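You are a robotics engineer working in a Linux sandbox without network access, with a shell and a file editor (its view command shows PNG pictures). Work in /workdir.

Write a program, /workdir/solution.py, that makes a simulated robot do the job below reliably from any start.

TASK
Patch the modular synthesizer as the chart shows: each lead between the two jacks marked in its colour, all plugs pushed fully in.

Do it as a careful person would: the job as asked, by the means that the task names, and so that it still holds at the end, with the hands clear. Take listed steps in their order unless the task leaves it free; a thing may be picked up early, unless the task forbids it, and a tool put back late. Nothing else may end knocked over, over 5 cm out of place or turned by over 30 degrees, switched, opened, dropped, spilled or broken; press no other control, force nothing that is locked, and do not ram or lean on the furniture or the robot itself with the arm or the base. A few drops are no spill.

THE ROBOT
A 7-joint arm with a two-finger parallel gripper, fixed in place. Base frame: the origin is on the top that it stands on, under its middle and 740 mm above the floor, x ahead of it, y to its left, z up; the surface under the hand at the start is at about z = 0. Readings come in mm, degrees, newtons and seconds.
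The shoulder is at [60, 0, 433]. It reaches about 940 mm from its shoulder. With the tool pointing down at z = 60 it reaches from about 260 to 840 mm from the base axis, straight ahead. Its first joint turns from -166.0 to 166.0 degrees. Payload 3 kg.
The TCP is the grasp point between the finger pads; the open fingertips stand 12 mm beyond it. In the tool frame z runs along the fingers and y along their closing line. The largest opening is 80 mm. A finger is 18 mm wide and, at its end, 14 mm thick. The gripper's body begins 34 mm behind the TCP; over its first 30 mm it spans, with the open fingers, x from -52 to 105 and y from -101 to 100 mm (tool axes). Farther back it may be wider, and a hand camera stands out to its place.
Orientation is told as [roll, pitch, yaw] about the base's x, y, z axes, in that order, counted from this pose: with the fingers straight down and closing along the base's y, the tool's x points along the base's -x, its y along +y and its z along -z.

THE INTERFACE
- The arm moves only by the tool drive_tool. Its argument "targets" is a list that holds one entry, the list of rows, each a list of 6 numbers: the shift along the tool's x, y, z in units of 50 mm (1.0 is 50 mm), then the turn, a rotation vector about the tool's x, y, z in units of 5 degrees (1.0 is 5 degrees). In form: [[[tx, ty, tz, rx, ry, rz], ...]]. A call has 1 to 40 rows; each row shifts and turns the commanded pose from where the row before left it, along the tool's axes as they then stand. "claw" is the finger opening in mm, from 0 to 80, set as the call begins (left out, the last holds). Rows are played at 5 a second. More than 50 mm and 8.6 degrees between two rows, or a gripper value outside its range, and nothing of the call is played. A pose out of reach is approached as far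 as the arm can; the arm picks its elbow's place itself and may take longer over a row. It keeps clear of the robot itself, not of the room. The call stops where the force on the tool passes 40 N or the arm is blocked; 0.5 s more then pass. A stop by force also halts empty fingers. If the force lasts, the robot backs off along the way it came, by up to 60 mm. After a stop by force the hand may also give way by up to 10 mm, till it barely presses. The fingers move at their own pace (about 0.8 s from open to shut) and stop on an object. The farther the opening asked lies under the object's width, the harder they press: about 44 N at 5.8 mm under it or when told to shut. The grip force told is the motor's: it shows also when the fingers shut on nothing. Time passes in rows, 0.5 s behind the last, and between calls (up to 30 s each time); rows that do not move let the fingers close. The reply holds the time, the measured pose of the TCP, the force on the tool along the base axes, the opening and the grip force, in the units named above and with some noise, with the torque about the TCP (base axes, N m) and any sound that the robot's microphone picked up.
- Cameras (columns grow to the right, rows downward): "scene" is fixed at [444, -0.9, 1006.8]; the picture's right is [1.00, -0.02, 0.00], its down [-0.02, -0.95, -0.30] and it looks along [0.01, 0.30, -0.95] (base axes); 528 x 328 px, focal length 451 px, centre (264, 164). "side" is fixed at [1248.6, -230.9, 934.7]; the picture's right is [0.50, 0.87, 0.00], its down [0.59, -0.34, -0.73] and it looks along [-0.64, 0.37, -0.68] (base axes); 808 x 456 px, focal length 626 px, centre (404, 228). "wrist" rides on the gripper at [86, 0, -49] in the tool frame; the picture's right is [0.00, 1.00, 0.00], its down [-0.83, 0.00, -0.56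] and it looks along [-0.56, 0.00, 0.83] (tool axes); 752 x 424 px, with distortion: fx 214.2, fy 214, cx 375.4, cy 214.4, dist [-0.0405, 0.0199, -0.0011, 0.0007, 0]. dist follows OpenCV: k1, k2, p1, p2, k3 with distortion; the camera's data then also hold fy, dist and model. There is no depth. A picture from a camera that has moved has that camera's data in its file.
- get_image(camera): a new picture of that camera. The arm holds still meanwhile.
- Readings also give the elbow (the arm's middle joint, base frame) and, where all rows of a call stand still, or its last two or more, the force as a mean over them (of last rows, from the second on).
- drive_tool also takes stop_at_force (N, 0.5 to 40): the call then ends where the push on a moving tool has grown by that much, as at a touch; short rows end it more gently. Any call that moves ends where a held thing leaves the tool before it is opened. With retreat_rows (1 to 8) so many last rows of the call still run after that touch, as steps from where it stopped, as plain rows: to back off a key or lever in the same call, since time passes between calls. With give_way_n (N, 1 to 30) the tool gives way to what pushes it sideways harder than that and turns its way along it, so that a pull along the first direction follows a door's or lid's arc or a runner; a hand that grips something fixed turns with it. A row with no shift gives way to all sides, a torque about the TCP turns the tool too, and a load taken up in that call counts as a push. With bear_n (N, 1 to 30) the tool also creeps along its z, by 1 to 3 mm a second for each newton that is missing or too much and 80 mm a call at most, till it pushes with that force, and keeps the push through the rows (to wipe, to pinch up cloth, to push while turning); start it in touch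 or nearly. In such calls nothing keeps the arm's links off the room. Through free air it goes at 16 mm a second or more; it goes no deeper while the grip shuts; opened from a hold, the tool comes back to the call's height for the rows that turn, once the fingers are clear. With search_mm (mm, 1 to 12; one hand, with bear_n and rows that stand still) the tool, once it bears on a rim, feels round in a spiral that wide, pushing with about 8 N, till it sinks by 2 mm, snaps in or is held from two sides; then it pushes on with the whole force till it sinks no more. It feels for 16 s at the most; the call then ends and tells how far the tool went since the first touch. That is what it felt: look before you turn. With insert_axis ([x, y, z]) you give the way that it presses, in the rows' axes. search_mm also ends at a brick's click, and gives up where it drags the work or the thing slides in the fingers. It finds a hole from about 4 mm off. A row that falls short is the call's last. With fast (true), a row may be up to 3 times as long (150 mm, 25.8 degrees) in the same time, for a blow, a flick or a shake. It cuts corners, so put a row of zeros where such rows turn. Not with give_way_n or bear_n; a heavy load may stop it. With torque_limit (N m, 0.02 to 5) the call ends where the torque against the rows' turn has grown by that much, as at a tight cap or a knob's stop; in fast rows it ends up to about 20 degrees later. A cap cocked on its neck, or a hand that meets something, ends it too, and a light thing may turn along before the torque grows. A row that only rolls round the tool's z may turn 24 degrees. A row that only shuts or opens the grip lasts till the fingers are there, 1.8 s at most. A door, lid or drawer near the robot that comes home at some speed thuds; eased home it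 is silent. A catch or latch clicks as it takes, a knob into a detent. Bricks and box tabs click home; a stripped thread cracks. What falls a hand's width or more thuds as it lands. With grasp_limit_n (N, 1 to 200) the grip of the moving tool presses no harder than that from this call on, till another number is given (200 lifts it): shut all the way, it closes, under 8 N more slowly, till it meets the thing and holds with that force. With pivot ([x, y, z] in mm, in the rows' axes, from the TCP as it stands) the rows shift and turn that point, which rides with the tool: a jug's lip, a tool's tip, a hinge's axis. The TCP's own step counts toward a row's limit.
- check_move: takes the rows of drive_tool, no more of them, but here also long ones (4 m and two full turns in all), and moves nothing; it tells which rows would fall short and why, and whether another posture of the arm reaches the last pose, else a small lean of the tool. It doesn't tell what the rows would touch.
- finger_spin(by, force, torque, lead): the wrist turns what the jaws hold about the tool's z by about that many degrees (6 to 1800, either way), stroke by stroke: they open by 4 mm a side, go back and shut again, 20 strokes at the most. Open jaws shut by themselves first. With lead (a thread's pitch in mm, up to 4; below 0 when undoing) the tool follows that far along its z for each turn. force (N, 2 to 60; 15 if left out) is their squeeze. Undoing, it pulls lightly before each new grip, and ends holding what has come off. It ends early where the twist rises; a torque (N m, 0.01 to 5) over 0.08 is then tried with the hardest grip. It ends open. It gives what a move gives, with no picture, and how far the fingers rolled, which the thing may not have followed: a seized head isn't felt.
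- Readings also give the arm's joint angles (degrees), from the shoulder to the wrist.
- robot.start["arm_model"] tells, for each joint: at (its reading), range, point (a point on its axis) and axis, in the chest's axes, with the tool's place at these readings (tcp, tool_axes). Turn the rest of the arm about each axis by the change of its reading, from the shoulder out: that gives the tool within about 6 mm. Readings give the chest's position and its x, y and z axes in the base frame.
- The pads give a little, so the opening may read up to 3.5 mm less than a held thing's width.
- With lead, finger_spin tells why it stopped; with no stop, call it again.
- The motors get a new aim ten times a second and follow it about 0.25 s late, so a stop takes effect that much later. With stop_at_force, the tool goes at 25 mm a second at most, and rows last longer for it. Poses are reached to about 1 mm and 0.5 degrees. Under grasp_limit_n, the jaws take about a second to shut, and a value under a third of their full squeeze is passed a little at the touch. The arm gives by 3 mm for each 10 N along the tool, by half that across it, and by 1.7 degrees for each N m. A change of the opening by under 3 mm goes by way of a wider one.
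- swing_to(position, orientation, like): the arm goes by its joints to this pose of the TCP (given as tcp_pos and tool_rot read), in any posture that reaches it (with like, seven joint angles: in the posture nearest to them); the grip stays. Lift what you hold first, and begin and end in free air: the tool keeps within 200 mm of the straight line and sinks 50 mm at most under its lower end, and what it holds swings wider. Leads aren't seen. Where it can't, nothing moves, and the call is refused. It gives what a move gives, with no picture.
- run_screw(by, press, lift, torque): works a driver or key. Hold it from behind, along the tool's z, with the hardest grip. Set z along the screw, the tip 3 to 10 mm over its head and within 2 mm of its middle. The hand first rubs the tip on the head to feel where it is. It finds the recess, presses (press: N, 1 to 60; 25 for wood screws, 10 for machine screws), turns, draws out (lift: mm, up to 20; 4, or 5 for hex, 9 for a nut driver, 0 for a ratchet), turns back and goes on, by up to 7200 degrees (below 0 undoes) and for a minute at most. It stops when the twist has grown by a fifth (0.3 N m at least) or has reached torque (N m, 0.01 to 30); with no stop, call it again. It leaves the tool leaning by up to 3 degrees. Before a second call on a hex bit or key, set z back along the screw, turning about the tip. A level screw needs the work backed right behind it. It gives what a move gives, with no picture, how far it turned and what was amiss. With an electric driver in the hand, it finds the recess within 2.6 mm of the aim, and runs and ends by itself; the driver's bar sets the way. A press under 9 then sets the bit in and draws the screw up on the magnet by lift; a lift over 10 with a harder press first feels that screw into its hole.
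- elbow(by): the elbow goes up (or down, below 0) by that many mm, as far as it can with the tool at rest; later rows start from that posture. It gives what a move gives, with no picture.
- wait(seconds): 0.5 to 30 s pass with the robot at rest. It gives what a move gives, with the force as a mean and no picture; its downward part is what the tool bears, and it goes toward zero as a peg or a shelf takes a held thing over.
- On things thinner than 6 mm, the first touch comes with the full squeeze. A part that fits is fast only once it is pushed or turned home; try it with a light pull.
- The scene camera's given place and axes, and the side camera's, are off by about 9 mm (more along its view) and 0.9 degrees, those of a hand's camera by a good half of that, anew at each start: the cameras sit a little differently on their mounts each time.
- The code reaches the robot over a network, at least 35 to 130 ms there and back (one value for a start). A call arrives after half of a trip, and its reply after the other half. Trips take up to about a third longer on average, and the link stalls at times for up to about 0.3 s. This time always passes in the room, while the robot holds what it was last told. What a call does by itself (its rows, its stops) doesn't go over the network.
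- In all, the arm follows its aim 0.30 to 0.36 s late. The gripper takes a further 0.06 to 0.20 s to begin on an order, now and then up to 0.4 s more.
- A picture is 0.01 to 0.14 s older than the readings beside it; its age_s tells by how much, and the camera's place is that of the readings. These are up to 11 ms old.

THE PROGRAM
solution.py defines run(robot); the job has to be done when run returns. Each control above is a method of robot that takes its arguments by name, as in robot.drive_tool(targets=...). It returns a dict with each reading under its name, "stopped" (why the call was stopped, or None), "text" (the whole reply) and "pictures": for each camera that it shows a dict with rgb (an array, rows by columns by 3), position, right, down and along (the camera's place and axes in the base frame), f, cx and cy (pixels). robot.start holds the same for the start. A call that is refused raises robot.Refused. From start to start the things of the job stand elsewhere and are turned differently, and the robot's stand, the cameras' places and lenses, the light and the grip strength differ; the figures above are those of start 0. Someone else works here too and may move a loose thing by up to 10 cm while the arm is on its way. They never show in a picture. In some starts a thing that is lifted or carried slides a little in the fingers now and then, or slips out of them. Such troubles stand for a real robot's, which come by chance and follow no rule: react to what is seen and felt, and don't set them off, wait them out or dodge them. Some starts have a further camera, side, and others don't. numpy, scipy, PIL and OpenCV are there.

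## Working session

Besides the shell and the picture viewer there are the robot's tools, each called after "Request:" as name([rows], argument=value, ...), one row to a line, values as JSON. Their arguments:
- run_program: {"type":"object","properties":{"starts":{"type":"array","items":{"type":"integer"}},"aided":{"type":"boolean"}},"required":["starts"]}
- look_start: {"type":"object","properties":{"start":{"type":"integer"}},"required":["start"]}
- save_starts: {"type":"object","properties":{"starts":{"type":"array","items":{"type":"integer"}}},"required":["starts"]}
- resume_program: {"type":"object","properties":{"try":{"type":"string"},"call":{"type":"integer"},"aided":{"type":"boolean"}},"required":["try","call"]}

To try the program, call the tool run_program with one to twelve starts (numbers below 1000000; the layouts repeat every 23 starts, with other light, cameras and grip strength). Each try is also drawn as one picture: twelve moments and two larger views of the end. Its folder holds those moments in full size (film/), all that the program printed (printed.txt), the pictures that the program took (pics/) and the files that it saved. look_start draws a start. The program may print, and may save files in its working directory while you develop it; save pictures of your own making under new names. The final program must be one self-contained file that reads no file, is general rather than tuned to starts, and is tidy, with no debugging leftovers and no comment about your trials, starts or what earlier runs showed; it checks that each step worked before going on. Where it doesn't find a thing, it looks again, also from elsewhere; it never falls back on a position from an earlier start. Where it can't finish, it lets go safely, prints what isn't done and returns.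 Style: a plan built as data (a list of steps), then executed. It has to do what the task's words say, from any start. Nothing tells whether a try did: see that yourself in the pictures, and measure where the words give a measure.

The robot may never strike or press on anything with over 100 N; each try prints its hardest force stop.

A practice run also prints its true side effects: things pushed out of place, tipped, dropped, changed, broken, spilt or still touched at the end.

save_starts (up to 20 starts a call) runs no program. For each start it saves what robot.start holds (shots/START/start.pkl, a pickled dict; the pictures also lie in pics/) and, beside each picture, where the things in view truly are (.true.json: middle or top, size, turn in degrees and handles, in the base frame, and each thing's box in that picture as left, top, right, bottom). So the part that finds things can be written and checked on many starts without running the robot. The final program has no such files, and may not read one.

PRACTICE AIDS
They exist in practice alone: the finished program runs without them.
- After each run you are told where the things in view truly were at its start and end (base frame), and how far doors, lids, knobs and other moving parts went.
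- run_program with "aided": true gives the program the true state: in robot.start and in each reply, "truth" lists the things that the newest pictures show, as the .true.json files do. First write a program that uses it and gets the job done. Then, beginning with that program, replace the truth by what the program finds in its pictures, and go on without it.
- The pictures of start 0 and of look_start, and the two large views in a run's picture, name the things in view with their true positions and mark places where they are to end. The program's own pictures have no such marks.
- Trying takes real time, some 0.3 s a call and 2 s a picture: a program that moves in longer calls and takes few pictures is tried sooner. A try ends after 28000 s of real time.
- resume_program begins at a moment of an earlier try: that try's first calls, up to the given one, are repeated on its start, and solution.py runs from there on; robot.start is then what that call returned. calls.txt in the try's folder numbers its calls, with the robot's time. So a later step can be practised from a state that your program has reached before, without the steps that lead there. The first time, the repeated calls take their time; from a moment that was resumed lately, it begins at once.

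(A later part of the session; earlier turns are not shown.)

```bash
cd /workdir && cat src/h_hand.py src/j_leads.py
```

```text
# ---------------------------------------------------------------- getting about and taking hold

LEAN = 44.0             # a plug picked up with the tool leaning so stands upright when the tool leans the other way
HOLD_BEHIND = 20.5      # how far behind its shoulder a plug is held for plugging in
PULL_PLACES = (37, 22, 15, 7)   # and for a hard pull: best by its sleeve, so that its body stops it from slipping


@dataclass(frozen=True, eq=False)
class Grasp:
    """A way to take hold of a lead, by a plug or, if that is None, by the cord."""
    colour: int
    pose: Pose
    opening: float
    heading: float          # of the lead at that place, toward its loose end
    plug: Plug = None

    @property
    def flip(self):
        """The hand's heading less the lead's, once the fingers have shut."""
        return 180 if abs(wrapped(self.pose.heading - self.heading)) > 90 else 0

    @property
    def lean(self):
        return self.pose.tilt - self.plug.pitch

    @cached_property
    def approach(self):
        return [self.pose.shifted(rise * UP).eased(near, 705) for rise, near in ((80, 228), (50, 224), (20, 0))]


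def opening_for(radius, skew):
    """How far the fingers open to come down over a lead that runs askew between them."""
    return (2 * radius + 19 * abs(np.sin(np.radians(skew))) + 4) / np.cos(np.radians(skew)) + 5.5


def fingertips_at(point, floor, heading, tilt):
    """Pose over the point in which the fingertips touch the floor."""
    height = 12 * np.cos(np.radians(tilt)) + 9 * abs(np.sin(np.radians(tilt))) + 0.3
    return aimed(level(point, floor + height), heading, tilt)


def places_on(plugs, backs=(15, 7, 22)):
    return [(plug.behind(back), plug.heading, plug) for plug in plugs for back in backs]


def lying_apart(plugs):
    """The plugs that have no other plug's metal tip beside them."""
    return [plug for plug in plugs
            if all(length(other.behind(-10) - plug.behind(17)) > 23 for other in plugs if other is not plug)]


class Hand(Arm):
    """The arm, keeping clear of what is on the bench."""

    def __init__(self, robot, bench):
        super().__init__(robot)
        self.bench = bench
        self.holding = None         # the grasp in use
        self.tied_to = None         # where the other end of the held lead is plugged in
        self.failed = []            # poses in which taking hold has failed

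    def way_to(self, goal, opening, height=0.0, step=40.0):
        """Poses that lead up, over and down to the goal, clear of everything; None if there are none."""
        def by_way_of(z):
            over = [pose if pose.at[2] >= z else replace(pose, at=level(pose.at, z)).eased() for pose in (start, goal)]
            return curve(start, over[0], step) + curve(*over, step) + curve(over[1], goal, step)

        bench, start = self.bench, self.pose
        margin = min(20, *(bench.clearance(pose, opening) for pose in (start, goal))) - 3
        heights = [height] + [z for z in (130, 190, 260, 330, 400) if z > height]
        if bench.crosses_cords(by_way_of(height)):
            heights.sort(key=lambda z: z < ARCH_Z)
        return first(poses for poses in map(by_way_of, heights)
                     if bench.is_clear(poses, opening, margin) and self.stays_slack(poses))

    def stays_slack(self, poses):
        if self.tied_to is None:
            return True
        spans = length(np.array([pose.at for pose in [self.pose] + poses]) - self.tied_to)
        return spans.max() < max(spans[0] + 10, CORD_LENGTH - 25)

    def can_reach(self, opening, goal, *further, height=0.0):
        poses = self.way_to(goal, opening, height)
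        return poses is not None and self.reaches(poses + list(further))

    def travel(self, goal, opening=None, height=0.0, **options):
        """Goes to the goal by way of this height at least, or backs off if it is stopped.

        With an opening given, the hand is empty.
        """
        if opening is not None:
            options["claw"] = opening
        for may_untwist in (True, False):
            poses = self.way_to(goal, max(opening or 0, self.opening), height, 25 if opening is None else 40)
            if poses and self.reaches(poses):
                break
            note('   no way', poses is None, self.pose.at, round(self.pose.heading), round(self.pose.tilt), goal.at, round(goal.heading), round(goal.tilt), self.joints)  #D
            if not (poses and may_untwist and self.untwist(anyway=True)):
                raise Trouble("there is no clear way to a pose")
        way = [self.pose] + poses
        if not self.follow(poses, rest=1, **options):
            trouble = Trouble(f"the hand was stopped on its way ({self.stopped})")
            passed = length([pose.at - self.pose.at for pose in way]).argmin()
            self.follow(way[passed::-1][:7])
            raise trouble

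    def untwist(self, anyway=False):
        """If the arm is twisted, swings it straight in free air. Returns whether it has moved."""
        bench, pose, joints = self.bench, self.pose, self.joints
        if not (anyway or self.is_twisted()) or pose.at[2] < 50:
            return False
        goal = Pose(level(pose.at, max(pose.at[2], 130)), pose.heading, 0).reaching_out()
        for _ in range(40):
            if bench.overreach(goal):
                goal = goal.shifted(15 * toward(heading_of(bench.open_place - goal.at))).reaching_out()
        goal = bench.raised_clear(goal, self.opening, 27)
        note('  untwist', pose.at, self.joints, self.clock)  #D
        if not (bench.is_clear(line(pose, goal, 20), self.opening, 8) and self.stays_slack([goal])):
            return False
        if not self.swing(goal) and self.reaches(line(self.pose, goal)) and self.go(goal, 25):
            self.swing(goal)
        return self.joints != joints

    def go_home(self):
        """Takes the empty hand high up before the synthesizer."""
        angle = azimuth(self.bench.open_place)
        self.travel(aimed(level(SHOULDER, 400) + 480 * toward(angle), angle + 180, 0), 80, 250)

    def is_open(self, grasp, litter=6, further=()):
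        """Whether the hand can come down to this grasp, and go on through further poses."""
        if grasp.pose.bend < LEAST_BEND or not 225 < grasp.pose.stretch < 705:
            return False
        if any(length(pose.at - grasp.pose.at) < 12 and abs(pose.axes - grasp.pose.axes).max() < 0.4
               for pose in self.failed):
            return False
        poses = [*grasp.approach, grasp.pose.shifted(5 * UP * bool(self.bench.floor(grasp.pose.at))), *further]
        return (self.bench.is_clear(poses[3:] + poses[:3], grasp.opening, 4) and self.bench.litter(grasp) <= litter
                and self.can_reach(grasp.opening, *poses, height=self.height_for(grasp.pose)))

    def height_for(self, goal):
        return 150 if length(level(goal.at - self.pose.at)) > 100 else 0

    def plug_grasp(self, colour, plug, leans, skews=(0, 9, -9, 18, -18, 27, -27)):
        """A grasp on the back of a plug's body, with the camera over its tip, if there is one."""
        point = plug.behind(HOLD_BEHIND)
        if abs(plug.pitch) < 10 and point[2] - self.bench.floor(point) < 11:
            floor = max(point[2] - BODY_RADIUS, self.bench.floor(point))
            for skew, lean in product(skews, leans):
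                pose = fingertips_at(point, floor, plug.heading + skew, min(lean + plug.pitch, LEAN + 1))
                grasp = Grasp(colour, pose, opening_for(BODY_RADIUS, skew), plug.heading, plug)
                if self.is_open(grasp):
                    if skew: note('  leaning skew', skew, lean)  #D
                    return grasp
        return None

    def any_grasp(self, colour, places, skews=(0, 20, 35, 48), litter=6):
        """The squarest grasp at any of these places, each a point, a heading and a plug or None."""
        for skew, (point, heading, plug), tilt in product(skews, places, (0, 18, 35, -12, 46, -22)):
            for turn in dict.fromkeys((skew, -skew, 180 + skew, 180 - skew)):
                off_centre = 2.5 * np.sign(tilt) * toward(heading + turn) if plug else 0
                pose = fingertips_at(point - off_centre, max(self.bench.floor(point), point[2] - 12),
                                     heading + turn, tilt)
                grasp = Grasp(colour, pose, opening_for(BODY_RADIUS if plug else CORD_RADIUS, skew), heading, plug)
                if self.is_open(grasp, litter):
                    note('  grasp', COLOURS[colour], 'plug' if plug else 'cord', self.bench.synth.from_base(point).round(), 'turn', turn, 'tilt', tilt, 'litter', litter)  #D
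                    return grasp
        return None

    def come_down(self, grasp):
        """Brings the hand down to a grasp, till the fingertips touch."""
        pose, (high, _, low) = grasp.pose, grasp.approach
        self.travel(high, grasp.opening, self.height_for(pose))
        if not self.follow(line(high, low, 5) + line(low, pose.shifted(6 * UP), 5), stop_at_force=5):
            raise Trouble("the hand met something above the lead")
        raised = pose.at[2] - fingertips_at(pose.at, self.bench.floor(pose.at), 0, pose.tilt).at[2]
        self.go(pose.shifted((-2.5 if raised > 3 else -5) * UP), 0.7, stop_at_force=2.5)

    def take(self, grasp):
        """Takes hold, and comes back up the same way. Returns the pose in which the fingers shut."""
        self.failed.append(grasp.pose)
        self.come_down(grasp)
        return self.shut_and_lift(grasp)

    def change_grasp(self, grasp):
        """Lays the held plug down and takes it anew; it stays between the fingers, so that it cannot swing round."""
        self.failed.append(grasp.pose)
        low = fingertips_at(grasp.pose.at, 0, grasp.heading, self.pose.tilt)
        if not self.go(low.shifted(7 * UP), 4, stop_at_force=2.5):
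            raise Trouble("the plug could not be laid down")
        self.go(low.shifted(-5 * UP), 0.7, stop_at_force=2.5)
        height = self.pose.at[2] - low.at[2] + 2
        note('  caged at', self.pose.at - low.at, self.opening)  #D
        self.release(12.5)
        tilts = np.linspace(low.tilt, grasp.pose.tilt, 20)
        if not self.follow([fingertips_at(low.at, height, grasp.heading, tilt) for tilt in tilts], stop_at_force=12):
            raise Trouble("the hand met something as it leaned over")
        note('  leaned', self.pose.at - grasp.pose.at, self.force)  #D
        self.go(grasp.pose.shifted(-5 * UP), 0.7, stop_at_force=2.5)
        self.shut_and_lift(grasp)

    def shut_and_lift(self, grasp):
        self.shut_on(grasp)
        self.failed.clear()
        shut_at, (high, _, low) = self.pose, grasp.approach
        self.follow(line(shut_at, low, 10) + line(low, high, 12))
        return shut_at

    def shut_on(self, grasp):
        self.grip(0)
        if self.stopped:
            self.grip(0)
        note('  taken at', self.pose.at - grasp.pose.at, 'z %.1f' % self.pose.at[2], 'width', self.opening)  #D
        if not 0.4 < self.opening < 11:
            raise Trouble("the fingers missed the lead")
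        self.holding = grasp
        if self.bench.anchor(grasp.colour) is not None:
            self.tied_to = self.bench.jack(self.bench.anchor(grasp.colour)) + 35 * UP

    def release(self, opening):
        self.grip(opening)
        self.holding = self.tied_to = None

    def set_down(self):
        """Lowers what is held till it or the fingers touch something, and lets go."""
        lowest = fingertips_at(self.pose.at, self.bench.floor(self.pose.at) + 1, 0, self.pose.tilt).at
        with suppress(Trouble):
            self.go(replace(self.pose, at=lowest), 3, stop_at_force=2.5)
        self.release(22)
        self.go(self.pose.shifted(45 * UP), 20)


# ---------------------------------------------------------------- carrying a lead

HOIST_Z = 580.0                     # height at which a lead hangs clear of everything
TOUCH_DOWN_Z = CORD_LENGTH + 60     # height at which its lower plug is about to touch the table


def way_out(hand, catch):
    """Poses that draw the held cord up at the case's edge, so as not to drag the case, and off a corner.

    The tool leans so that the held plug points upward, if the arm's reach allows it.
    """
    def cost(poses):
        upward = (poses[0].tilt - grasp.pose.tilt) * (-1 if grasp.flip else 1)
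        cramp = lack(min(pose.stretch for pose in poses), (290, 225)).sum() + 2 * bench.overreach(poses[-1])
        turning = 0.1 * abs(poses[0].heading - hand.pose.heading) + np.ptp([pose.heading for pose in poses])
        return cramp + turning + (lack(upward, 45) if grasp.plug else 0.2 * abs(upward))

    bench, grasp = hand.bench, hand.holding
    foot = bench.synth.to_base(catch.spot + 14 * catch.outward)
    along_edge = np.sign(catch.spot) * np.eye(3)[abs(catch.outward[:2]).argmin()] @ bench.synth.axes
    lowest = np.clip(length(level(grasp.pose.at) - foot), min(hand.pose.at[2], 300), 300)
    points = [level(foot, z) + min(20 + z - lowest, catch.past_corner) * along_edge
              for z in np.arange(lowest, 480, 5.0)]
    turns = product((hand.pose.heading, azimuth(foot) + 180), (0, -15, 20, 35, 45, 55))
    for poses in sorted(([aimed(point, *turn) for point in points] for turn in turns), key=cost):
        poses = [bench.raised_clear(pose.eased(225, 705), 10, 4) for pose in line(hand.pose, poses[0], 5) + poses]
        if hand.reaches(poses):
            note('  pull at', catch.spot.round(), 'from z %.0f, %.0f %.0f past %.0f' % (lowest, poses[-1].heading - hand.pose.heading, poses[-1].tilt, catch.past_corner))  #D
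            return poses
    raise Trouble("there is no room to draw the cord out")


def draw_out(hand, catch, slack, patience=2.5):
    """Draws the held cord from under the case stroke by stroke, easing off by `slack` whenever it is taut.

    If it stays taut then, the case hangs on it: it is let down and put back, and False is returned.
    Once the sideways pulls add up to `patience`, it goes on straight up from where they point to.
    """
    def is_taut_at(index):
        nonlocal now
        way = np.sign(index - now)
        if way and not hand.follow([poses[step] for step in range(now + way, index + way, way)],
                                   rest=3, stop_at_force=25):
            raise Trouble(f"the cord did not come out from under the case ({hand.stopped})")
        now = index
        FORCES.append('%.0f:%.0f' % (hand.pose.at[2], length(hand.force)) + ('/%.1f' % length(hand.force[:2])) * int(length(hand.force) > 2.5))  #D
        return length(hand.force) > 2.5

    poses, now, sideways = [hand.pose] + way_out(hand, catch), 0, 0.0
    for top in filter(is_taut_at, np.linspace(0, len(poses) - 1, len(poses) // 7 + 1).astype(int)[1:]):
        felt = hand.bench.catch_along(hand.pose.at, hand.force)
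        sideways += max(length(hand.force[:2]) - 1.2, 0)
        if is_taut_at(max(top - slack // 5, 0)):
            is_taut_at(0)
            hand.set_down()
            return False
        if sideways > patience:
            return draw_out(hand, felt, slack, 2 * patience)
    return True


def hoist(hand):
    """Lifts the held lead till all of it hangs free."""
    bench = hand.bench
    if hand.pose.at[2] < 280:
        middle = np.vstack([bench.table.lead(hand.holding.colour), hand.pose.at]).mean(0)
        hand.travel(bench.raised_clear(Pose(level(middle, 300), hand.pose.heading, 0).eased(), 10, 20), height=130)
    hand.travel(Pose(level(hand.pose.at, HOIST_Z), hand.pose.heading, 0).eased())
    hand.untwist()


def lower_along(hand, track, last):
    """Lowers a hanging lead onto a track, ending in the pose `last`; False if the arm cannot."""
    heights = np.linspace(TOUCH_DOWN_Z, last.at[2], len(track))
    poses = [replace(last, at=level(point, z)).eased() for point, z in zip(track, heights)]
    top = replace(last, at=level(track[0], HOIST_Z)).eased()
    if not (hand.bench.is_clear(poses, 10, 5) and hand.can_reach(10, top, *poses)):
        return False
    hand.travel(top)
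    if not (hand.go(poses[0].shifted(30 * UP), 20, rest=5) and hand.follow(poses)):
        raise Trouble(f"the lead could not be lowered ({hand.stopped})")
    hand.bench.table.expect(hand.holding.colour, track)
    return True


def lay_out(hand):
    """Lifts the held lead clear and lays it out in the open. Returns the place."""
    colour = hand.holding.colour
    track = hand.bench.track_for(colour)
    hoist(hand)
    for turn in (0, -30, 30, -60, 60, -90, 90):
        last = aimed(level(track[-1], 45), heading_of(track[-1] - track[-5]) + hand.holding.flip + turn, 0)
        if hand.bench.clearance(last.shifted(-32 * UP), 22) > 5 and lower_along(hand, track, last):
            hand.set_down()
            hand.bench.tried.append((colour, track[-1]))
            return track[len(track) // 3:].mean(0)
    raise Trouble("there is no room to lay the lead out")


def trail_toward(hand, jack):
    """Lifts the held lead clear and lets its other plug down in the open before a jack. Returns the place."""
    bench = hand.bench
    track = bench.tracks_from(hand.holding.colour, jack, 305)[0, :5:-1]
    track += np.outer(np.linspace(0, 1, len(track)) ** 2,
                      level(bench.jack(jack)) + 90 * toward(bench.front) - track[-1])
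    hoist(hand)
    for turn in (0, -30, -60):
        if lower_along(hand, track, aimed(level(track[-1], 210), bench.front + turn, 0)):
            return track[4]
    raise Trouble("there is no room to let the other plug down")


def carry_past(hand, plug, jack):
    """Brings the held plug between the lead's other plug and a jack, so that the cord keeps off the panel."""
    pose = aimed(level(0.7 * plug.shoulder + 0.3 * hand.bench.jack(jack), 150), hand.bench.front, 0).eased(270)
    if hand.can_reach(10, pose):
        hand.travel(pose)


def draw_along(hand, track, last):
    """Draws the held end of a half plugged lead along a track, to the pose `last` or till it is taut.

    Returns False if the arm cannot.
    """
    bench = hand.bench
    midway = bench.raised_clear(replace(last, at=level(track[11], 90)), 10, 15).eased()
    if not (last.bend > LEAST_BEND and bench.clearance(last.shifted(-20 * UP), 22) > 5
            and hand.can_reach(10, midway, *curve(midway, last), height=90)):
        return False
    hand.travel(midway, height=90, stop_at_force=5)
    if not hand.follow(curve(midway, last, 5), stop_at_force=2.5):
        note('  taut', length(hand.pose.at - last.at), hand.force)  #D
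        hand.go(hand.pose.shifted(30 * toward(heading_of(track[-2] - track[-1]))), 10)
    return True


def prepare_to_draw(hand, longest):
    """Gets ready to draw out the held end of a half plugged lead. Returns the tracks for it, the best first."""
    if length(hand.force) > 4:
        raise Trouble("the cord is taut")
    hand.untwist()
    return hand.bench.tracks_from(hand.holding.colour, hand.bench.anchor(hand.holding.colour), longest)


def stretch_out(hand):
    """Draws the held end of a half plugged lead away from its jack, and puts it down. Returns the place."""
    grasp, track = hand.holding, prepare_to_draw(hand, 320)[0]
    heading = heading_of(track[-1] - track[-2]) + grasp.flip
    hand.bench.tried.append((grasp.colour, track[-1]))
    for turn, tilt in product((0, -30, 30, -60, 60), (grasp.pose.tilt, 0, 25)):
        if draw_along(hand, track, aimed(level(track[-1 if grasp.plug else -5], 35), heading + turn, tilt)):
            hand.set_down()
            return track[-4]
    raise Trouble("there is no room to put the plug down")


def lean_over(hand):
    """Takes the held plug of a half plugged lead to where the tool can lean, and changes to the leaning grasp."""
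    upright = hand.holding
    for track in prepare_to_draw(hand, 260)[:400]:
        way = toward(heading_of(track[-1] - track[-2]))
        plug = Plug(level(track[-1], BODY_RADIUS) + HOLD_BEHIND * way, way)
        hand.bench.table.expect(upright.colour, track)
        grasp = hand.plug_grasp(upright.colour, plug, [LEAN], [0])
        if grasp and draw_along(hand, track, aimed(level(track[-1], 35), grasp.heading, upright.lean)):
            note('  LEAN OVER', track[-1], grasp.heading)  #D
            hand.change_grasp(grasp)
            return
    raise Trouble("there is no room to change the grasp")


def find_stroke(hand, colour):
    """Where the shut fingertips can come down behind a lead, and the stroke that drags it toward the open."""
    bench = hand.bench
    points = bench.table.lead(colour)
    points = points[np.unique(points // 9, axis=0, return_index=True)[1]]
    gaps = bench.off_case(points)
    for point in points[abs(gaps - 0.8 * gaps.max(initial=0)).argsort()[:40]]:
        way = toward(heading_of(bench.open_place - point))
        for aside, tilt, heading in product((0, 8, -8), (0, 25, 40, 49), range(0, 360, 8)):
            behind = point - 17 * way + aside * np.cross(UP, way)
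            start = Grasp(colour, fingertips_at(behind, 0, heading, tilt), 0, heading)
            if hand.is_open(start, 35, [start.pose.shifted(distance * way) for distance in (25, 50, 75, 100)]):
                note('  RAKE', bench.synth.from_base(start.pose.at).round(), aside, tilt, wrapped(heading - bench.front))  #D
                return start, 100 * way
    return None


def rake(hand, start, stroke):
    hand.come_down(start)
    hand.go(hand.pose.shifted(1.2 * UP))
    hand.go(hand.pose.shifted(stroke), 4, stop_at_force=16)
    film(hand); note('  raked', length(hand.pose.at - start.pose.at), hand.stopped, hand.force)  #D
    hand.go(hand.pose.shifted(45 * UP), 20)


def sweep(hand, points, rises, force, beyond=(0, 0, 0)):
    """Draws the shut fingers over the points and on `beyond` them, up to this force.

    They keep to the first of the `rises` at which they have room; False if there is none.
    """
    for rise, tilt, heading in product(rises, (0, 20, 35), range(0, 360, 15)):
        start = Grasp(0, aimed(points[0] + rise * UP, heading, tilt), 0, heading)
        poses = [start.pose.shifted(point - points[0]) for point in points]
        last = poses[-1].shifted(beyond)
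        if hand.is_open(start, np.inf, poses) and hand.can_reach(0, *start.approach, *poses, last, height=150):
            hand.travel(start.approach[0], 0, 150)
            with suppress(Trouble):
                if hand.go(start.pose, 5, stop_at_force=4):
                    hand.follow(through([hand.pose, *poses, last], 3), stop_at_force=force)
            note('  SWEEP', rise, tilt, heading, length(hand.pose.at - last.at), hand.force, hand.stopped, hand.joints)  #D
            hand.go(hand.pose.drawn_back(90).shifted(-0.1 * np.array(beyond)).eased(), 5, stop_at_force=force)
            return True
    return False
```

```bash
cd /workdir && cat src/g_room.py src/i_eyes.py
```

```text
def lack(amount, wanted):
    return np.maximum(np.subtract(wanted, amount), 0)


def arcs(headings, bends, spans):
    """Level arcs from the origin, as 21 points each, that start with these headings and bend by so much."""
    steps = toward(headings[:, None] + np.outer(bends, np.linspace(0, 1, 20))) * np.reshape(spans, (-1, 1, 1)) / 20
    return np.insert(steps.cumsum(1), 0, 0, axis=1)


@dataclass(frozen=True, eq=False)
class Catch:
    """The spot, in the synthesizer's frame, at which a cord runs under the case."""
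    spot: np.ndarray
    past_corner: float = 0.0        # how far along the edge the cord is best drawn, for it to slip off a corner
    may_jam: bool = False           # beside the corner's cheek

    @property
    def outward(self):
        beyond = level(self.spot - np.clip(self.spot, -CASE_CORNER + 1, CASE_CORNER - 1))
        return beyond / length(beyond)


class Bench:
    """What is known of the workplace, and what follows from it for the hand."""

    def __init__(self):
        self.synth = self.chart = self.table = None
        self.home = None            # where the synthesizer stood at first
        self.patch = {}             # colour: the two jacks that the chart marks
        self.plugged = set()        # jacks that hold their plug
        self.snapped = set()        # jacks in which the plug has been heard to snap home
        self.tried = []             # colour and place of each plug that has been put down

    def update(self):
        self.solids = [self.synth.to_base(part) for part in CASE] + [STAND]
        if self.chart:
            self.solids.append(self.chart.to_base(BOARD))
        self.solids += [self.jack(jack) + STANDING_PLUG for jack in self.plugged]
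        self.cloud = np.vstack(self.solids + [self.synth.to_base(KNOBS), POST, self.table.clutter])
        self.obstacles, self.footprints = cKDTree(self.cloud), cKDTree(self.cloud[:, :2])

    def jack(self, jack):
        return PANEL.to_base(self.synth, JACKS[jack])

    def open_jacks(self, colour):
        return [jack for jack in self.patch[colour] if jack not in self.plugged]

    def anchor(self, colour):
        """The jack that holds an end of this lead, or None."""
        return next((jack for jack in self.patch[colour] if jack in self.plugged), None)

    @property
    def front(self):
        return self.synth.yaw - 90

    @property
    def open_place(self):
        return self.synth.to_base((100, -220, 0))

    def has_moved(self, shift, turn):
        """Whether the synthesizer stands farther than this from where it stood at first."""
        synth, home = self.synth, self.home
        return np.hypot(synth.x - home.x, synth.y - home.y) > shift or abs(wrapped(synth.yaw - home.yaw)) > turn

    def off_case(self, points):
        """Distance of points from the case, seen from above."""
        return length(np.maximum(abs(self.synth.from_base(points)) - CASE_CORNER, 0)[..., :2])

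    def floor(self, point):
        """Height of what the fingers meet when they come down from this point."""
        return PANEL_Z if self.off_case(point) <= (15 if point[2] > PANEL_Z + 3 else 0) else 0.0

    def shows(self, picture, points):
        """Whether the picture shows all these points on the table or on the panel."""
        solids = self.solids[len(CASE):] if points[0, 2] > PANEL_Z else self.solids
        return np.all(picture.sample(picture.outside(solids), points))

    def clearance(self, pose, opening):
        """Least distance of the hand from anything but the table and the loose leads."""
        points = (self.cloud - pose.at) @ pose.axes
        wrist = self.obstacles.query(pose.wrist)[0].min() - WRIST_RADIUS
        points = points[(abs(points - (30, 0, -140)) < (110, 130, 180)).all(1)]
        boxes = hand_boxes(opening)[:, None]
        gaps = np.maximum(boxes[..., ::2] - points, points - boxes[..., 1::2])
        return (length(np.maximum(gaps, 0)) + np.minimum(gaps.max(2), 0)).min(initial=min(wrist, 28))

    def is_clear(self, poses, opening, margin):
        return all(self.clearance(pose, opening) > margin for pose in poses)

    def crosses_cords(self, poses):
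        """Whether the fingers would run through the cords that arch over the panel."""
        points = self.synth.from_base([pose.at for pose in poses])
        points = points[(abs(points - (0, 35, 0)) < (170, 75, ARCH_Z)).all(1)]
        return bool(self.plugged) and len(points) > 1 and length(level(points[-1] - points[0])) > 60

    def raised_clear(self, pose, opening, margin):
        """This pose, lifted until the hand has room."""
        while self.clearance(pose, opening) < margin and pose.at[2] < 500:
            pose = pose.shifted(5 * UP)
        return pose

    def overreach(self, pose):
        """How far the hand and the wrist get behind the chart, where there may be a wall."""
        balls = np.vstack([pose.wrist, pose.at, pose.to_base(CAMERA_IN_TOOL)])
        return max(self.chart.from_base(balls)[:, 1].max(), 0) if self.chart else 0

    def catch(self, colour, start):
        """Where a wholly loose lead, followed from `start` on, runs under the case; None if it nowhere does."""
        points, distances = along_lead(self.table.lead(colour), level(start), 17)
        points = points[np.minimum(distances, 1000 + length(points - start)).argsort()]
        gaps, last_joined = self.off_case(points), np.isfinite(distances).sum() - 1
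        touching = 1 + np.flatnonzero(((gaps > 0) & (gaps < 7))[1:])
        if self.anchor(colour) is not None or not len(touching):
            return None
        index = touching[np.cumprod(length(np.diff(points[touching], axis=0)) < 12).sum()]
        if 0 < last_joined < index and 0 < gaps[last_joined] < 30:
            index = last_joined
        before = points[abs(length(points[:index] - points[index]) - 40).argmin()]
        cuts_corner = self.off_case(points[index] + 65 * toward(heading_of(points[index] - before))) > 0
        spot = np.clip(self.synth.from_base(points[index]), -CASE_CORNER - 6, CASE_CORNER + 6)
        to_corner = length((abs(spot) - CASE_CORNER)[:2])
        return Catch(spot, 60 + to_corner, not cuts_corner) if to_corner < (32 if cuts_corner else 18) else Catch(spot)

    def catch_along(self, start, pull):
        """Where on the case's sides a taut cord runs to, from the way it pulls at `start`."""
        sides = surface((-158, 158, -75, 75, 0, PANEL_Z))
        sides = sides[sides[:, 2] < PANEL_Z]
        ways = self.synth.to_base(sides) - start
        return Catch(level(sides[(ways @ pull / length(ways)).argmax()]))

    def places_aloft(self, cords, colour):
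        """Places on a lead, as traced in space, from a loose end on."""
        cord, anchor = cords[colour], self.anchor(colour)
        root = min(cord, key=UP.dot, default=UP) if anchor is None else self.jack(anchor) + 20 * UP
        points, distances = along_lead(cord, root, 17)
        last = np.nan_to_num(distances, posinf=0).argmax()
        distances = np.where(np.isfinite(distances), distances, distances[last] + 40 + length(points - points[last]))
        places = []
        for index in sorted(np.unique(points // 12, axis=0, return_index=True)[1], key=lambda index: -distances[index]):
            near = length(points - points[index]) < 13
            point = points[near].mean(0)
            heading = heading_of(distances[near] @ (points[near] - point))
            if distances[index] > np.clip(distances.max() - 40, 90, 150) and near.sum() > 9:
                places.append((point, heading, Plug(point, toward(heading))))
        return places

    def other_leads(self, colour):
        loose = [other for other in self.patch if other != colour and self.open_jacks(other)]
        return cKDTree(np.vstack([self.table.lead(other)[::5] for other in loose] + [SHOULDER]))

    def litter(self, grasp):
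        """Area of the leads under and between the open fingers, but for the piece they are to take."""
        pose, half = grasp.pose, grasp.opening / 2 + 15
        x, y = np.meshgrid(np.arange(-11, 13), np.arange(-half, half + 0.5))
        spots = level(pose.at) + np.outer(x, toward(pose.heading)) + np.outer(y, toward(pose.heading + 90))
        covered = np.array([self.table.at(self.table.cover[..., colour], spots) > 0.5
                            for colour in range(len(COLOURS))])
        if grasp.opening:
            covered[grasp.colour] &= abs((spots - pose.at) @ toward(grasp.heading + 90)) > 8.5
        return covered.sum()

    def awkwardness(self, spots, ways, colour, short=20):
        """How hard a plug would be to pick up at these places, or up to so far short of them; 0 is best."""
        likely = spots - np.multiply.outer(np.linspace(0, short, 4), ways)
        costs = (lack(self.footprints.query(spots[:, :2])[0], 130)
                 + 2 * lack(self.table.at(self.table.inland, spots), 70)
                 + lack(self.footprints.query((spots - 90 * ways)[:, :2])[0], 80)
                 + 2 * lack(self.other_leads(colour).query(likely)[0].min(0), 40 + short / 3))
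        costs += sum(lack(length(spots - place), 70) for tried, place in self.tried if tried == colour and short > 20)
        for turn in (-25, 25):
            along = (Rotation.from_euler("z", turn, degrees=True).apply(ways) - UP) / np.sqrt(2)
            stretch, bend = posture(spots + 15 * UP, along)
            room = self.obstacles.query(wrist_balls(likely[2] - 20 * ways + 15 * UP, along))[0].min(0) - WRIST_RADIUS
            costs += 0.5 * (lack(stretch, 255) + lack(670, stretch) + lack(room, 10)) + lack(bend, LEAST_BEND + 5)
        return costs

    def tracks_from(self, colour, jack, longest):
        """Arcs from a jack to places before the case for the loose plug of the lead in it, the best first."""
        turns, bends, spans = np.array(list(product(range(-90, 91, 6), (0, -45, 45, -90, 90),
                                                    range(longest, 199, -20)))).T
        tracks = level(self.jack(jack)) + arcs(self.front + turns, bends, spans)
        costs = (self.awkwardness(tracks[:, -1], toward(self.front + turns + 0.8 * bends), colour, 100)
                 + lack(-self.synth.from_base(tracks[:, -1])[:, 1], 150)
                 + 0.4 * (longest - spans) + 0.1 * abs(turns) + 0.25 * abs(bends))
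        k = costs.argmin(); note('  spot', self.synth.from_base(tracks[k, -1])[:2].round(), turns[k], bends[k], spans[k], 'cost %.0f' % costs.min())  #D
        return tracks[costs.argsort()]

    def track_for(self, colour):
        """The arc on the table along which a hanging lead is best laid out."""
        headings, bends = np.array(list(product(range(0, 360, 20), (-170, -110, -55, 0, 55, 110, 170)))).T
        shapes = arcs(headings, bends, CORD_LENGTH + 20)
        ends = self.synth.to_base([(x, y, 0) for x in range(-200, 321, 40) for y in range(-330, -179, 30)])
        tracks = np.vstack(ends[:, None, None] + shapes - shapes[:, -1:])
        some, ways = tracks[:, ::2], tracks[:, -1] - tracks[:, -5]
        costs = (2 * lack(self.table.at(self.table.inland, some), 70) + 2 * lack(self.off_case(some), 90)
                 + lack(length((some - SHOULDER)[..., :2]), 300) + lack(700, length((some - SHOULDER)[..., :2]))).max(1)
        best = costs.argsort()[:600]
        costs = (costs[best] + self.awkwardness(tracks[best, -1], ways[best] / length(ways[best])[:, None], colour, 50)
                 + 2 * lack(self.footprints.query(some[best, :, :2])[0], 70).max(1)
                 + lack(self.other_leads(colour).query(some[best])[0], 60).mean(1))
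        note('  track', self.synth.from_base(tracks[best[costs.argmin()]][::10])[:, :2].round().tolist(), 'cost %.0f' % costs.min())  #D
        return tracks[best[costs.argmin()]]


# ---------------------------------------------------------------- looking

class Eyes:
    """Takes pictures with the wrist camera, and notes on the bench what they show."""

    def __init__(self, hand):
        self.hand, self.bench = hand, hand.bench
        self.mount = np.zeros(9)
        self.pictures = []          # the latest pictures of the table

    def snap(self):
        reply = self.hand.robot.get_image(camera="wrist")
        keep(self, reply)  #D
        return Picture(reply["pictures"]["wrist"], self.hand.opening, self.mount)

    def look(self, views):
        """Pictures from those views that can be reached; each is the camera's place, a heading and a tilt."""
        pictures = []
        for eye, heading, tilt in views:
            pose = aimed(eye, heading, tilt, CAMERA_IN_TOOL).eased()
            try:
                self.hand.travel(self.bench.raised_clear(pose, 80, 25).eased(), 80, 170)
            except Trouble as trouble:  #D
                note('  view skipped', eye, trouble); continue  #D
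            except Trouble:
                continue
            pictures.append(self.snap())
        if not pictures:
            raise Trouble("no view can be reached")
        return pictures

    def look_at(self, frame, views):
        """Pictures from views that are given in a thing's own frame."""
        return self.look([(frame.to_base(eye), frame.yaw + heading, tilt) for eye, heading, tilt in views])

    def look_down(self, eyes):
        """Takes new pictures of the table. Returns whether they show the synthesizer."""
        self.pictures = self.look([(eye, azimuth(eye) + 180, 28) for eye in eyes])
        return self.follow_synth(self.pictures, 3.5)

    def find_synth(self):
        """Looks round from high up until the synthesizer shows."""
        hand, bench = self.hand, self.bench
        hand.follow(curve(hand.pose, Pose(level(hand.pose.at, 400), hand.pose.heading, 0).eased()))
        for angle in sorted((25, -40), key=lambda angle: abs(angle - azimuth(hand.pose.at))) + [0, -75, 60, 100, -110]:
            hand.follow(curve(hand.pose, aimed(level(SHOULDER, 400) + 400 * toward(angle), angle + 180, 20)), rest=1)
            synth = locate_face(PANEL, [self.snap()], (16, 10, 6), rise=10)
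            if synth:
                bench.synth = replace(synth, z=0.0)
                bench.table = TableMap(bench.synth)
                bench.update()
                return
        raise Lost("the synthesizer is not to be seen")

    def find_chart(self):
        for aside in (0, 120, -120):
            self.pictures = self.look_at(self.bench.synth, [((aside, -110, 340), -90, -28)])
            self.bench.chart = locate_face(DRAWING, self.pictures, (16, 10, 6), rise=10, least=0.3)
            if self.bench.chart:
                self.bench.update()
                return
        raise Trouble("the chart is not to be seen")

    def calibrate(self):
        """Measures the panel and the camera's mount together, from views all round."""
        bench = self.bench
        for height in (210, 250, 230):
            pictures = self.look_at(bench.synth, [((0, -150, height), -90, -10), ((20, -40, height), -5, 30),
                                                  ((0, -40, height + 100), -100, 25), ((-20, -40, height), -185, 30)])
            if fit := fit_mount(bench.synth, pictures):
                bench.synth, self.mount = fit
                bench.home = bench.synth
                note('calibrate', np.array([bench.synth.x, bench.synth.y, bench.synth.yaw]), self.mount, '%.2f' % SHARE[0])  #D
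                bench.update()
                return
            self.find_synth()
        raise Trouble("the panel could not be measured")

    def read_chart(self):
        """Notes which jacks bear a dot of which colour in the chart's drawing."""
        bench, picture = self.bench, self.pictures[0]
        dots = JACKS[:, None] + np.array(list(product((-2, 0, 2), repeat=2)))
        for aside in (80, -80, 0):
            picture.correct(self.mount)
            bench.chart = locate_face(DRAWING, [picture]) or bench.chart
            bench.update()
            cover, shows = picture.sample(picture.cover, DRAWING.to_base(bench.chart, dots))
            marks = (cover * shows[..., None]).mean(1) > 0.5
            if (marks.sum(0) == 2).all():
                bench.patch = {colour: np.flatnonzero(marked).tolist() for colour, marked in enumerate(marks.T)}
                note('patch', bench.patch)  #D
                return
            picture, = self.look_at(bench.chart, [((aside, -310, 320), -90, -25)])
        raise Trouble("the chart could not be read")

    def follow_synth(self, pictures, tolerance):
        """Notes where the synthesizer is if it has moved by over the tolerance; False if the pictures don't tell."""
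        bench = self.bench
        synth = fit_face(PANEL, bench.synth, pictures, reaches=(6, 2))[0] or locate_face(PANEL, pictures)
        if synth and length(PANEL.to_base(synth, JACKS) - PANEL.to_base(bench.synth, JACKS)).max() > tolerance:
            note('  synth moved', np.array([synth.x - bench.synth.x, synth.y - bench.synth.y, synth.yaw - bench.synth.yaw]), '%.2f' % SHARE[0])  #D
            bench.synth = synth
            bench.update()
        return synth is not None

    def check_synth(self):
        """Looks whether the synthesizer has been moved."""
        for eye in ((30, -130, 350), (130, -60, 420), (-80, -60, 420), (0, -60, 270), (60, -200, 300)):
            if self.look_down([self.bench.synth.to_base(eye)]):
                return
        raise Lost("the synthesizer is not to be seen")

    def jacks_in(self, picture):
        """Where the jacks are for the arm in its present posture, or None if the picture doesn't tell."""
        self.follow_synth([picture], 3)
        synth = fit_face(PANEL, self.bench.synth, [picture], reaches=(6, 2, 2), rise=3)[0]
        note('  local' if synth else '  NO local', synth and PANEL.to_base(synth, JACKS[3]) - self.bench.jack(3), '%.2f' % SHARE[0])  #D
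        return PANEL.to_base(synth, JACKS) if synth else None

    def survey(self):
        """Maps the whole table anew."""
        bench = self.bench
        self.look_down(bench.synth.to_base([(-240, -110, 330), (-230, 60, 370), (230, 60, 370), (300, -150, 330),
                                            (0, -210, 330)]))
        bench.table = TableMap(bench.synth)
        bench.table.add_leads(self.pictures, bench.synth, bench.solids)
        bench.table.add_clutter(self.pictures, bench.solids)
        bench.update()

    def trace_cords(self, middle):
        """For each colour, the points in the space round this place at which most views show that colour."""
        bench = self.bench
        eyes = level(middle, 330) + 70 * toward(azimuth(middle)) + 140 * toward(np.arange(0, 360, 60))
        pictures = self.look([(eye, azimuth(middle) + 180, 45) for eye in eyes])
        voxels = level(middle) + np.moveaxis(np.mgrid[-240:241:3, -190:171:3, 2:170:3], 0, -1) @ bench.synth.axes
        votes = np.zeros(voxels.shape[:3] + (len(COLOURS),), np.int8)
        for picture in pictures:
            cover, shows = picture.sample(picture.cover, voxels)
            votes += np.where(cover > 0.3, 1, -1) * shows[..., None]
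        in_open = ((bench.off_case(voxels) + (voxels[..., 2] > PANEL_Z) > 0)
                   & (bench.chart.from_base(voxels)[..., 1] < -100))
        return [voxels[in_open & (votes[..., colour] >= 3)] for colour in range(len(COLOURS))]

    @staticmethod
    def measure_plug(pictures, colour, guess):
        plug, match = fit_plug(pictures, colour, guess, np.diag([3, 3, 1.5]), [10 * UP, 6 * toward(guess.heading + 90)])
        return plug.settled() if match > 0.79 else None

    def loose_plugs(self, colour):
        """The lead's loose plugs that the latest pictures show."""
        bench, plugs = self.bench, []
        anchor = bench.anchor(colour)
        for rough in sorted(bench.table.plugs(colour), key=lambda plug: bench.floor(plug.behind(12))):
            floor = bench.floor(rough.behind(12))
            guess = Plug(level(rough.shoulder, floor + BODY_RADIUS), rough.way)
            pictures = [picture for picture in self.pictures if bench.shows(picture, guess.behind([2, 22]))]
            pictures.sort(key=lambda picture: length(picture.eye - guess.shoulder))
            plug = pictures and self.measure_plug(pictures[:2], colour, guess)
            if plug and not (floor and anchor is not None and length(plug.behind(12) - bench.jack(anchor)) < 60):
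                plugs.append(plug)
        return plugs[:len(bench.open_jacks(colour))]

    def find_plugs(self, colour, near):
        """The lead's loose plugs: looks near a place first, and over the whole table if that fails."""
        bench = self.bench
        if near is not None:
            self.look_down([level(near, 300) + aside * toward(azimuth(near) + 90) for aside in (-55, 55)])
            bench.table.cover[..., colour] = 0
            bench.table.add_leads(self.pictures, bench.synth, bench.solids)
            plugs = self.loose_plugs(colour)
            if plugs and not bench.floor(plugs[0].behind(12)):
                return plugs
        note('  full survey')  #D
        self.survey()
        return self.loose_plugs(colour)

    def close_look(self, colour, grasp):
        """The plug as two near pictures show it."""
        pictures = []
        for aside in (40, -40):
            pose = grasp.pose.shifted(75 * UP + aside * grasp.pose.axes[:, 1]).eased(230, 700)
            self.hand.travel(self.bench.raised_clear(pose, 50, 10), 50, 0 if pictures else 150)
            pictures.append(self.snap())
        plug = self.measure_plug(pictures, colour, grasp.plug)
        if plug is None:
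            raise Trouble("the plug is no longer where it was")
        compare(self, colour, plug, 'close')  #D
        return plug

    def plug_in_hand(self, picture, colour, held):
        """How the plug sits in the fingers now, in tool axes."""
        pose = self.hand.pose
        guess, across = held.in_base(pose), pose.axes[:, 1]
        plug, match = fit_plug([picture], colour, guess, [4 * guess.way, 0.3 * across],
                               [0.5 * np.cross(guess.way, across)])
        note('  in hand: match %.2f' % match, 'tip moved', (plug.behind(-15) - guess.behind(-15)) @ np.array([guess.way, across]).T, self.hand.opening)  #D
        compare(self, colour, plug, 'held')  #D
        if match < 0.6 or self.hand.opening < 5:
            raise Trouble("the plug has shifted in the fingers")
        return plug.in_tool(pose)

    @staticmethod
    def gap_at(picture, colour, place):
        """How far a plug stands off the jack at this place; NaN if the picture shows no plug there."""
        plug, match = fit_plug([picture], colour, Plug(place, -UP), [3 * UP, picture.axes[:, 0]], [])
        gap = plug.shoulder[2] - place[2]
        note('  gap/match %.1f/%.2f' % (gap, match))  #D
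        return gap if match > 0.6 and gap > -2 else np.nan
```

```bash
cd /workdir && cat dev/S.py dev/lo.sh dev/sum.sh dev/lg.sh; ls -d runs/05* 2>/dev/null | tr '\n' ' '; ls | head -30
```

```text
import glob
def S(a,b):
    fs=[f for f in glob.glob('/workdir/src/[a-z]_*.py') if a in open(f).read()]
    assert len(fs)==1,(a,fs)
    t=open(fs[0]).read(); assert t.count(a)==1,a
    open(fs[0],'w').write(t.replace(a,b))
#!/bin/bash
cd /workdir
for d in runs/$1_*; do echo "=== $d"; grep -E "^== plug|taken at|LEAN|leaned|in hand|TROUBLE|FORCE|push depth|taut|room " $d/log.txt | sed -E 's/\[(-?[0-9.]+, ){6}-?[0-9.]+\]//; s/ +/ /g; s/taken at .* width /T/; s/== plug the /\n# /; s/lead into jack //; s/LEAN OVER.*/LO/; s/leaned \[ ?[-0-9.]+ [-0-9.]+ ([-0-9.]+) ?\].*/L\1/; s/in hand: match /M/; s/tip moved \[ ?([-0-9.]+).*/\1/; s/push depth ([0-9.]+).*/P\1/; s/TROUBLE the (.{14}).*call=/!\1 c/; s/ stopped in row.*limit at ([0-9]+).*\{/ \1N {/' | tr -d '\n' | sed 's/# /\n/g' | cut -c1-500; echo; done
#!/bin/bash
cd /workdir; date
for d in runs/$1_*; do echo -n "--- ${d#runs/*_start} "; grep -o 'snaps.*' $d/log.txt | tr '\n' ' '; echo "relays $(grep -c '^  grasp' $d/log.txt) pecks $(grep -c peck $d/log.txt) refused $(grep -c 'SWING ref' $d/log.txt) combs $(grep -c 'comb' $d/log.txt) rakes $(grep -c RAKE $d/log.txt)"
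grep -E 'TROUBLE|FORCE|heard [pt]|FAILED|AGAIN|SWEEP|ALOFT|STAND.*True|UNPLUG|ABORT' $d/log.txt | sed -E 's/\[(-?[0-9.]+, ){6}-?[0-9.]+\]//; s/ +/ /g; s/stopped in row [0-9]+: the force on the tool passed its limit at 40 N \(the readings are from//; s/; the commanded pose is now the measured one//' | cut -c1-140
python3 - $d/log.txt <<'PY'
import sys,numpy as np
m=[np.array(l.split('[')[1].split(']')[0].split(),float) for l in open(sys.argv[1]) if 'synth moved' in l]
if m and np.hypot(*sum(m)[:2])>8: print(' moved',sum(m).round(1))
PY
done
#!/bin/bash
# brief log
grep -v 'est-true\|taken at.*width [789]\|in hand: match 0.[89]\|in hand: match 1\|peck 0.0 0.0.*depth \([789]\|10\)\|push.*snap\|gap/match\|^  local\|^  spot\|^  track\|^  untw\|^   ->\|^== plug\|^  side\|^patch\|^calib\|^== [cfrm][ieh]\|^== [pts][aeh]\|^== free' /workdir/runs/$1/log.txt | sed -E 's/\[(-?[0-9.]+, ){6}-?[0-9.]+\]//; s/ +/ /g; s/, /,/g; s/ litter 6//; s/call=/c/; s/\. / /g' | cut -c1-${2:-130}
runs/050_start16 runs/050_start20 runs/050_start22 runs/050_start8 runs/051_start300 runs/051_start301 runs/051_start302 runs/051_start303 runs/051_start304 runs/051_start305 runs/051_start306 runs/051_start307 runs/051_start308 runs/051_start309 runs/051_start310 runs/051_start311 runs/052_start312 runs/052_start313 runs/052_start314 runs/052_start315 runs/052_start316 runs/052_start317 runs/052_start318 runs/052_start319 runs/052_start320 runs/052_start321 runs/052_start322 runs/052_start323 runs/053_start1 runs/054_start13 runs/054_start14 runs/054_start18 runs/054_start316 runs/055_start13 runs/055_start14 runs/055_start316 __pycache__
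data
dev
old
pics
runs
shots
solution.py
src
start0
v
```

```bash
cd /workdir && cat src/e_plug.py src/dbg.py
```

```text
# ---------------------------------------------------------------- plugs

TIP_LENGTH, BODY_LENGTH, BODY_RADIUS, CORD_RADIUS = 15.0, 25.0, 4.75, 2.0
PLUG_PARTS = np.array([[0, BODY_LENGTH, BODY_RADIUS], [10, 34, 3.2], [10, 60, CORD_RADIUS]])  # from, to, radius
CORD_LENGTH = 380.0


@dataclass(frozen=True, eq=False)
class Plug:
    """A plug: its shoulder, where the coloured body ends and the metal begins, and the way it points."""
    shoulder: np.ndarray
    way: np.ndarray

    @property
    def heading(self):
        return heading_of(self.way)

    @property
    def pitch(self):
        return float(np.degrees(np.arcsin(self.way[2])))

    def behind(self, distance):
        return self.shoulder - np.multiply.outer(distance, self.way)

    def settled(self):
        """A lying plug as the fingers will find it: flat if it seems nearly so, else pressed half way down."""
        pitch = np.radians(0 if -3.5 < self.pitch < 7 else 0.55 * self.pitch)
        way = np.cos(pitch) * toward(self.heading) + np.sin(pitch) * UP
        return Plug(self.behind(8) + 8 * way, way)

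    def in_tool(self, pose):
        return Plug((self.shoulder - pose.at) @ pose.axes, self.way @ pose.axes)

    def in_base(self, pose):
        return Plug(pose.to_base(self.shoulder), pose.axes @ self.way)

    def passing(self, eye, rays):
        """Where rays pass the axis: how far behind the shoulder, how near, at what sine and cosine."""
        to_eye, cos = eye - self.shoulder, rays @ self.way
        sin = np.sqrt(np.maximum(1 - cos ** 2, 1e-4))
        behind = (cos * (rays @ to_eye) - to_eye @ self.way) / sin ** 2
        return behind, abs(rays @ np.cross(self.way, to_eye)) / sin, sin, abs(cos)

    def depth_in_outline(self, eye, rays):
        """How far inside the outline of the coloured parts each ray runs (below 0: outside)."""
        behind, near, sin, cos = self.passing(eye, rays)
        front, back, radius = PLUG_PARTS.T[..., None]
        ends = np.minimum(behind - front, back - behind) * sin + np.sqrt(np.maximum(radius ** 2 - near ** 2, 0)) * cos
        return np.minimum(radius - near, ends).max(0)


def fit_plug(pictures, colour, guess, shifts, turns):
    """Fits a plug's outline to the pictures.

    `shifts` and `turns` are the vectors by which it may well differ from the guess; four times that is the most.
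    Returns the plug and how well it matches, from 0 to 1.
    """
    shifts, turns = np.reshape(shifts, (-1, 3)), np.reshape(turns, (-1, 3))

    def varied(values):
        values = 4 * np.tanh(values / 4)
        way = Rotation.from_rotvec(values[len(shifts):-2] @ turns, degrees=True).apply(guess.way)
        return Plug(guess.behind(15) + values[:len(shifts)] @ shifts + 15 * way, way)

    def patch(picture, plug, margin):
        outline = corners_of(np.tile([-1, 1], 3) * (BODY_RADIUS + margin))
        box = picture.outside([np.vstack([plug.behind(end) + outline for end in (0, 35)])])
        rows, columns = np.nonzero(picture.beside_hand > box)
        rays = picture.rays(np.column_stack([columns, rows]).astype(float))
        cover = picture.cover[rows, columns]
        keep = ((plug.depth_in_outline(picture.eye, rays) > -margin) & (plug.passing(picture.eye, rays)[0] < 36)
                & (cover.sum(1) - cover[:, colour] < 0.4) & (picture.rgb[rows, columns].max(1) > DARK))
        return picture, rays[keep], cover[keep, colour]

    def drawn(values):
        plug = varied(values)
        depths = [plug.depth_in_outline(picture.eye, rays) * picture.focal[0] / length(picture.eye - guess.shoulder)
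                  for picture, rays, _ in patches]
        return 0.5 + 0.5 * np.tanh((np.concatenate(depths) + 0.3 * values[-2]) / blur / np.exp(0.3 * values[-1]))

    values = np.zeros(len(shifts) + len(turns) + 2)
    for margin, blur in ((7, 2.0), (3, 1.0)):
        patches = [patch(picture, varied(values), margin) for picture in pictures]
        seen = np.concatenate([cover for _, _, cover in patches])
        if len(seen) < 30:
            return guess, 0.0
        values = least_squares(lambda v: np.r_[(drawn(v) - seen) * 3, v * 0.7], values, loss="soft_l1",
                               max_nfev=30).x
    model = drawn(values)
    return varied(values), np.minimum(model, seen).sum() / max(np.maximum(model, seen).sum(), 10)


import builtins, pickle, time
def note(*a):
    with open('log.txt', 'a') as f: builtins.print(*a, file=f)
np.set_printoptions(precision=1, suppress=True, linewidth=200)
SHARE=[0]; KEPT=[]; TRUTH=[]; NF=[0]
def keep(s, reply):
    TRUTH[:] = reply.get('truth') or []
def clock(s): return 't=%.0f' % s.hand.clock+' call=%d'%CALLS[0]
def film(s):
    if 'side' in s.robot.start['pictures']: s.robot.get_image(camera='side')
def compare(s, colour, plug, tag):
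    T=[t for t in TRUTH if t['name']==COLOURS[colour]+' plug']
    if not T: return
    t=min(T,key=lambda t:length(t['centre']-plug.behind(10)))
    note('    [%s] est-true'%tag, plug.behind(10)-t['centre'], 'tilt est %.1f true'%(90+plug.pitch), t['tilt'])
def draw(s, plugs):
    M=s.bench.table; RGB=np.array([[0,220,255],[255,90,40],[30,30,255],[60,200,0]])
    im=np.ascontiguousarray(np.where(M.inland[::2,::2,None]>0,120,60)*(1-M.cover[::2,::2].sum(2,keepdims=True).clip(0,1))+M.cover[::2,::2]@RGB)
    px=lambda p: tuple(((M.frame.from_base(p)[:2]-M.LOW)/2).astype(int))
    for p in s.bench.cloud[::7]: cv2.circle(im,px(p),0,(0,0,0),-1)
    for q in plugs: cv2.line(im,px(q.shoulder),px(q.behind(-20)),(255,255,255),2)
    NF[0]+=1; cv2.imwrite('map%02d.png'%NF[0],im[::-1].clip(0,255).astype(np.uint8)); return 'map%02d'%NF[0]
def draw3(b,pts,marks=()):
    im=np.full((380+170,600,3),90,np.uint8); C=[(0,220,255),(255,90,40),(30,30,255),(60,200,0),(0,0,0),(255,255,255)]
    for c,p in [(4,b.cloud[::5])]+list(enumerate(pts))+[(5,np.reshape(marks,(-1,3)))]:
        for x,y,z in b.synth.from_base(p).astype(int):
            if abs(x)<299 and -229<y<149: cv2.circle(im,(x+300,150-y),int(c!=4),C[c],-1); cv2.circle(im,(x+300,545-z),int(c!=4),C[c],-1)
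    NF[0]+=1; cv2.imwrite('air%02d.png'%NF[0],im); return 'air%02d'%NF[0]
FORCES=[]; STATE=[]; CALLS=[0]; TROUBLES=[0]; LIMIT=14
class Abort(Exception): pass
def troubled(s, trouble):
    note('  TROUBLE', trouble, s.hand.joints, clock(s)); film(s.hand); TROUBLES[0]+=1
    if TROUBLES[0]>=LIMIT: raise Abort()
class Counting:
    def __init__(s, robot): s.r=robot; s.start=robot.start; s.Refused=robot.Refused
    def __getattr__(s, name):
        def call(**k):
            CALLS[0]+=1; reply=getattr(s.r,name)(**k)
            if reply.get('heard'): note('   heard', reply['heard'], 'call', CALLS[0])
            if 'force' in str(reply.get('stopped')) and 'as was asked' not in str(reply.get('stopped')): note('   FORCE STOP', CALLS[0], str(reply['stopped'])[:90], {a:b for a,b in k.items() if a!='targets'})
            if reply.get('clock',0)>2600: raise Abort()
            return reply
        return call
_run=run
def run(robot):
    try: _run(Counting(robot))
    except Abort: note('ABORTED')
    finally:
        s=STATE[0]; pickle.dump(dict(mount=s.eyes.mount,synth=(s.bench.synth.x,s.bench.synth.y,s.bench.synth.yaw)),open('state.pkl','wb')); note('END',sorted(s.bench.plugged),clock(s),'cpu %.0f'%time.process_time())
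FORCE_UPRIGHT=False
```

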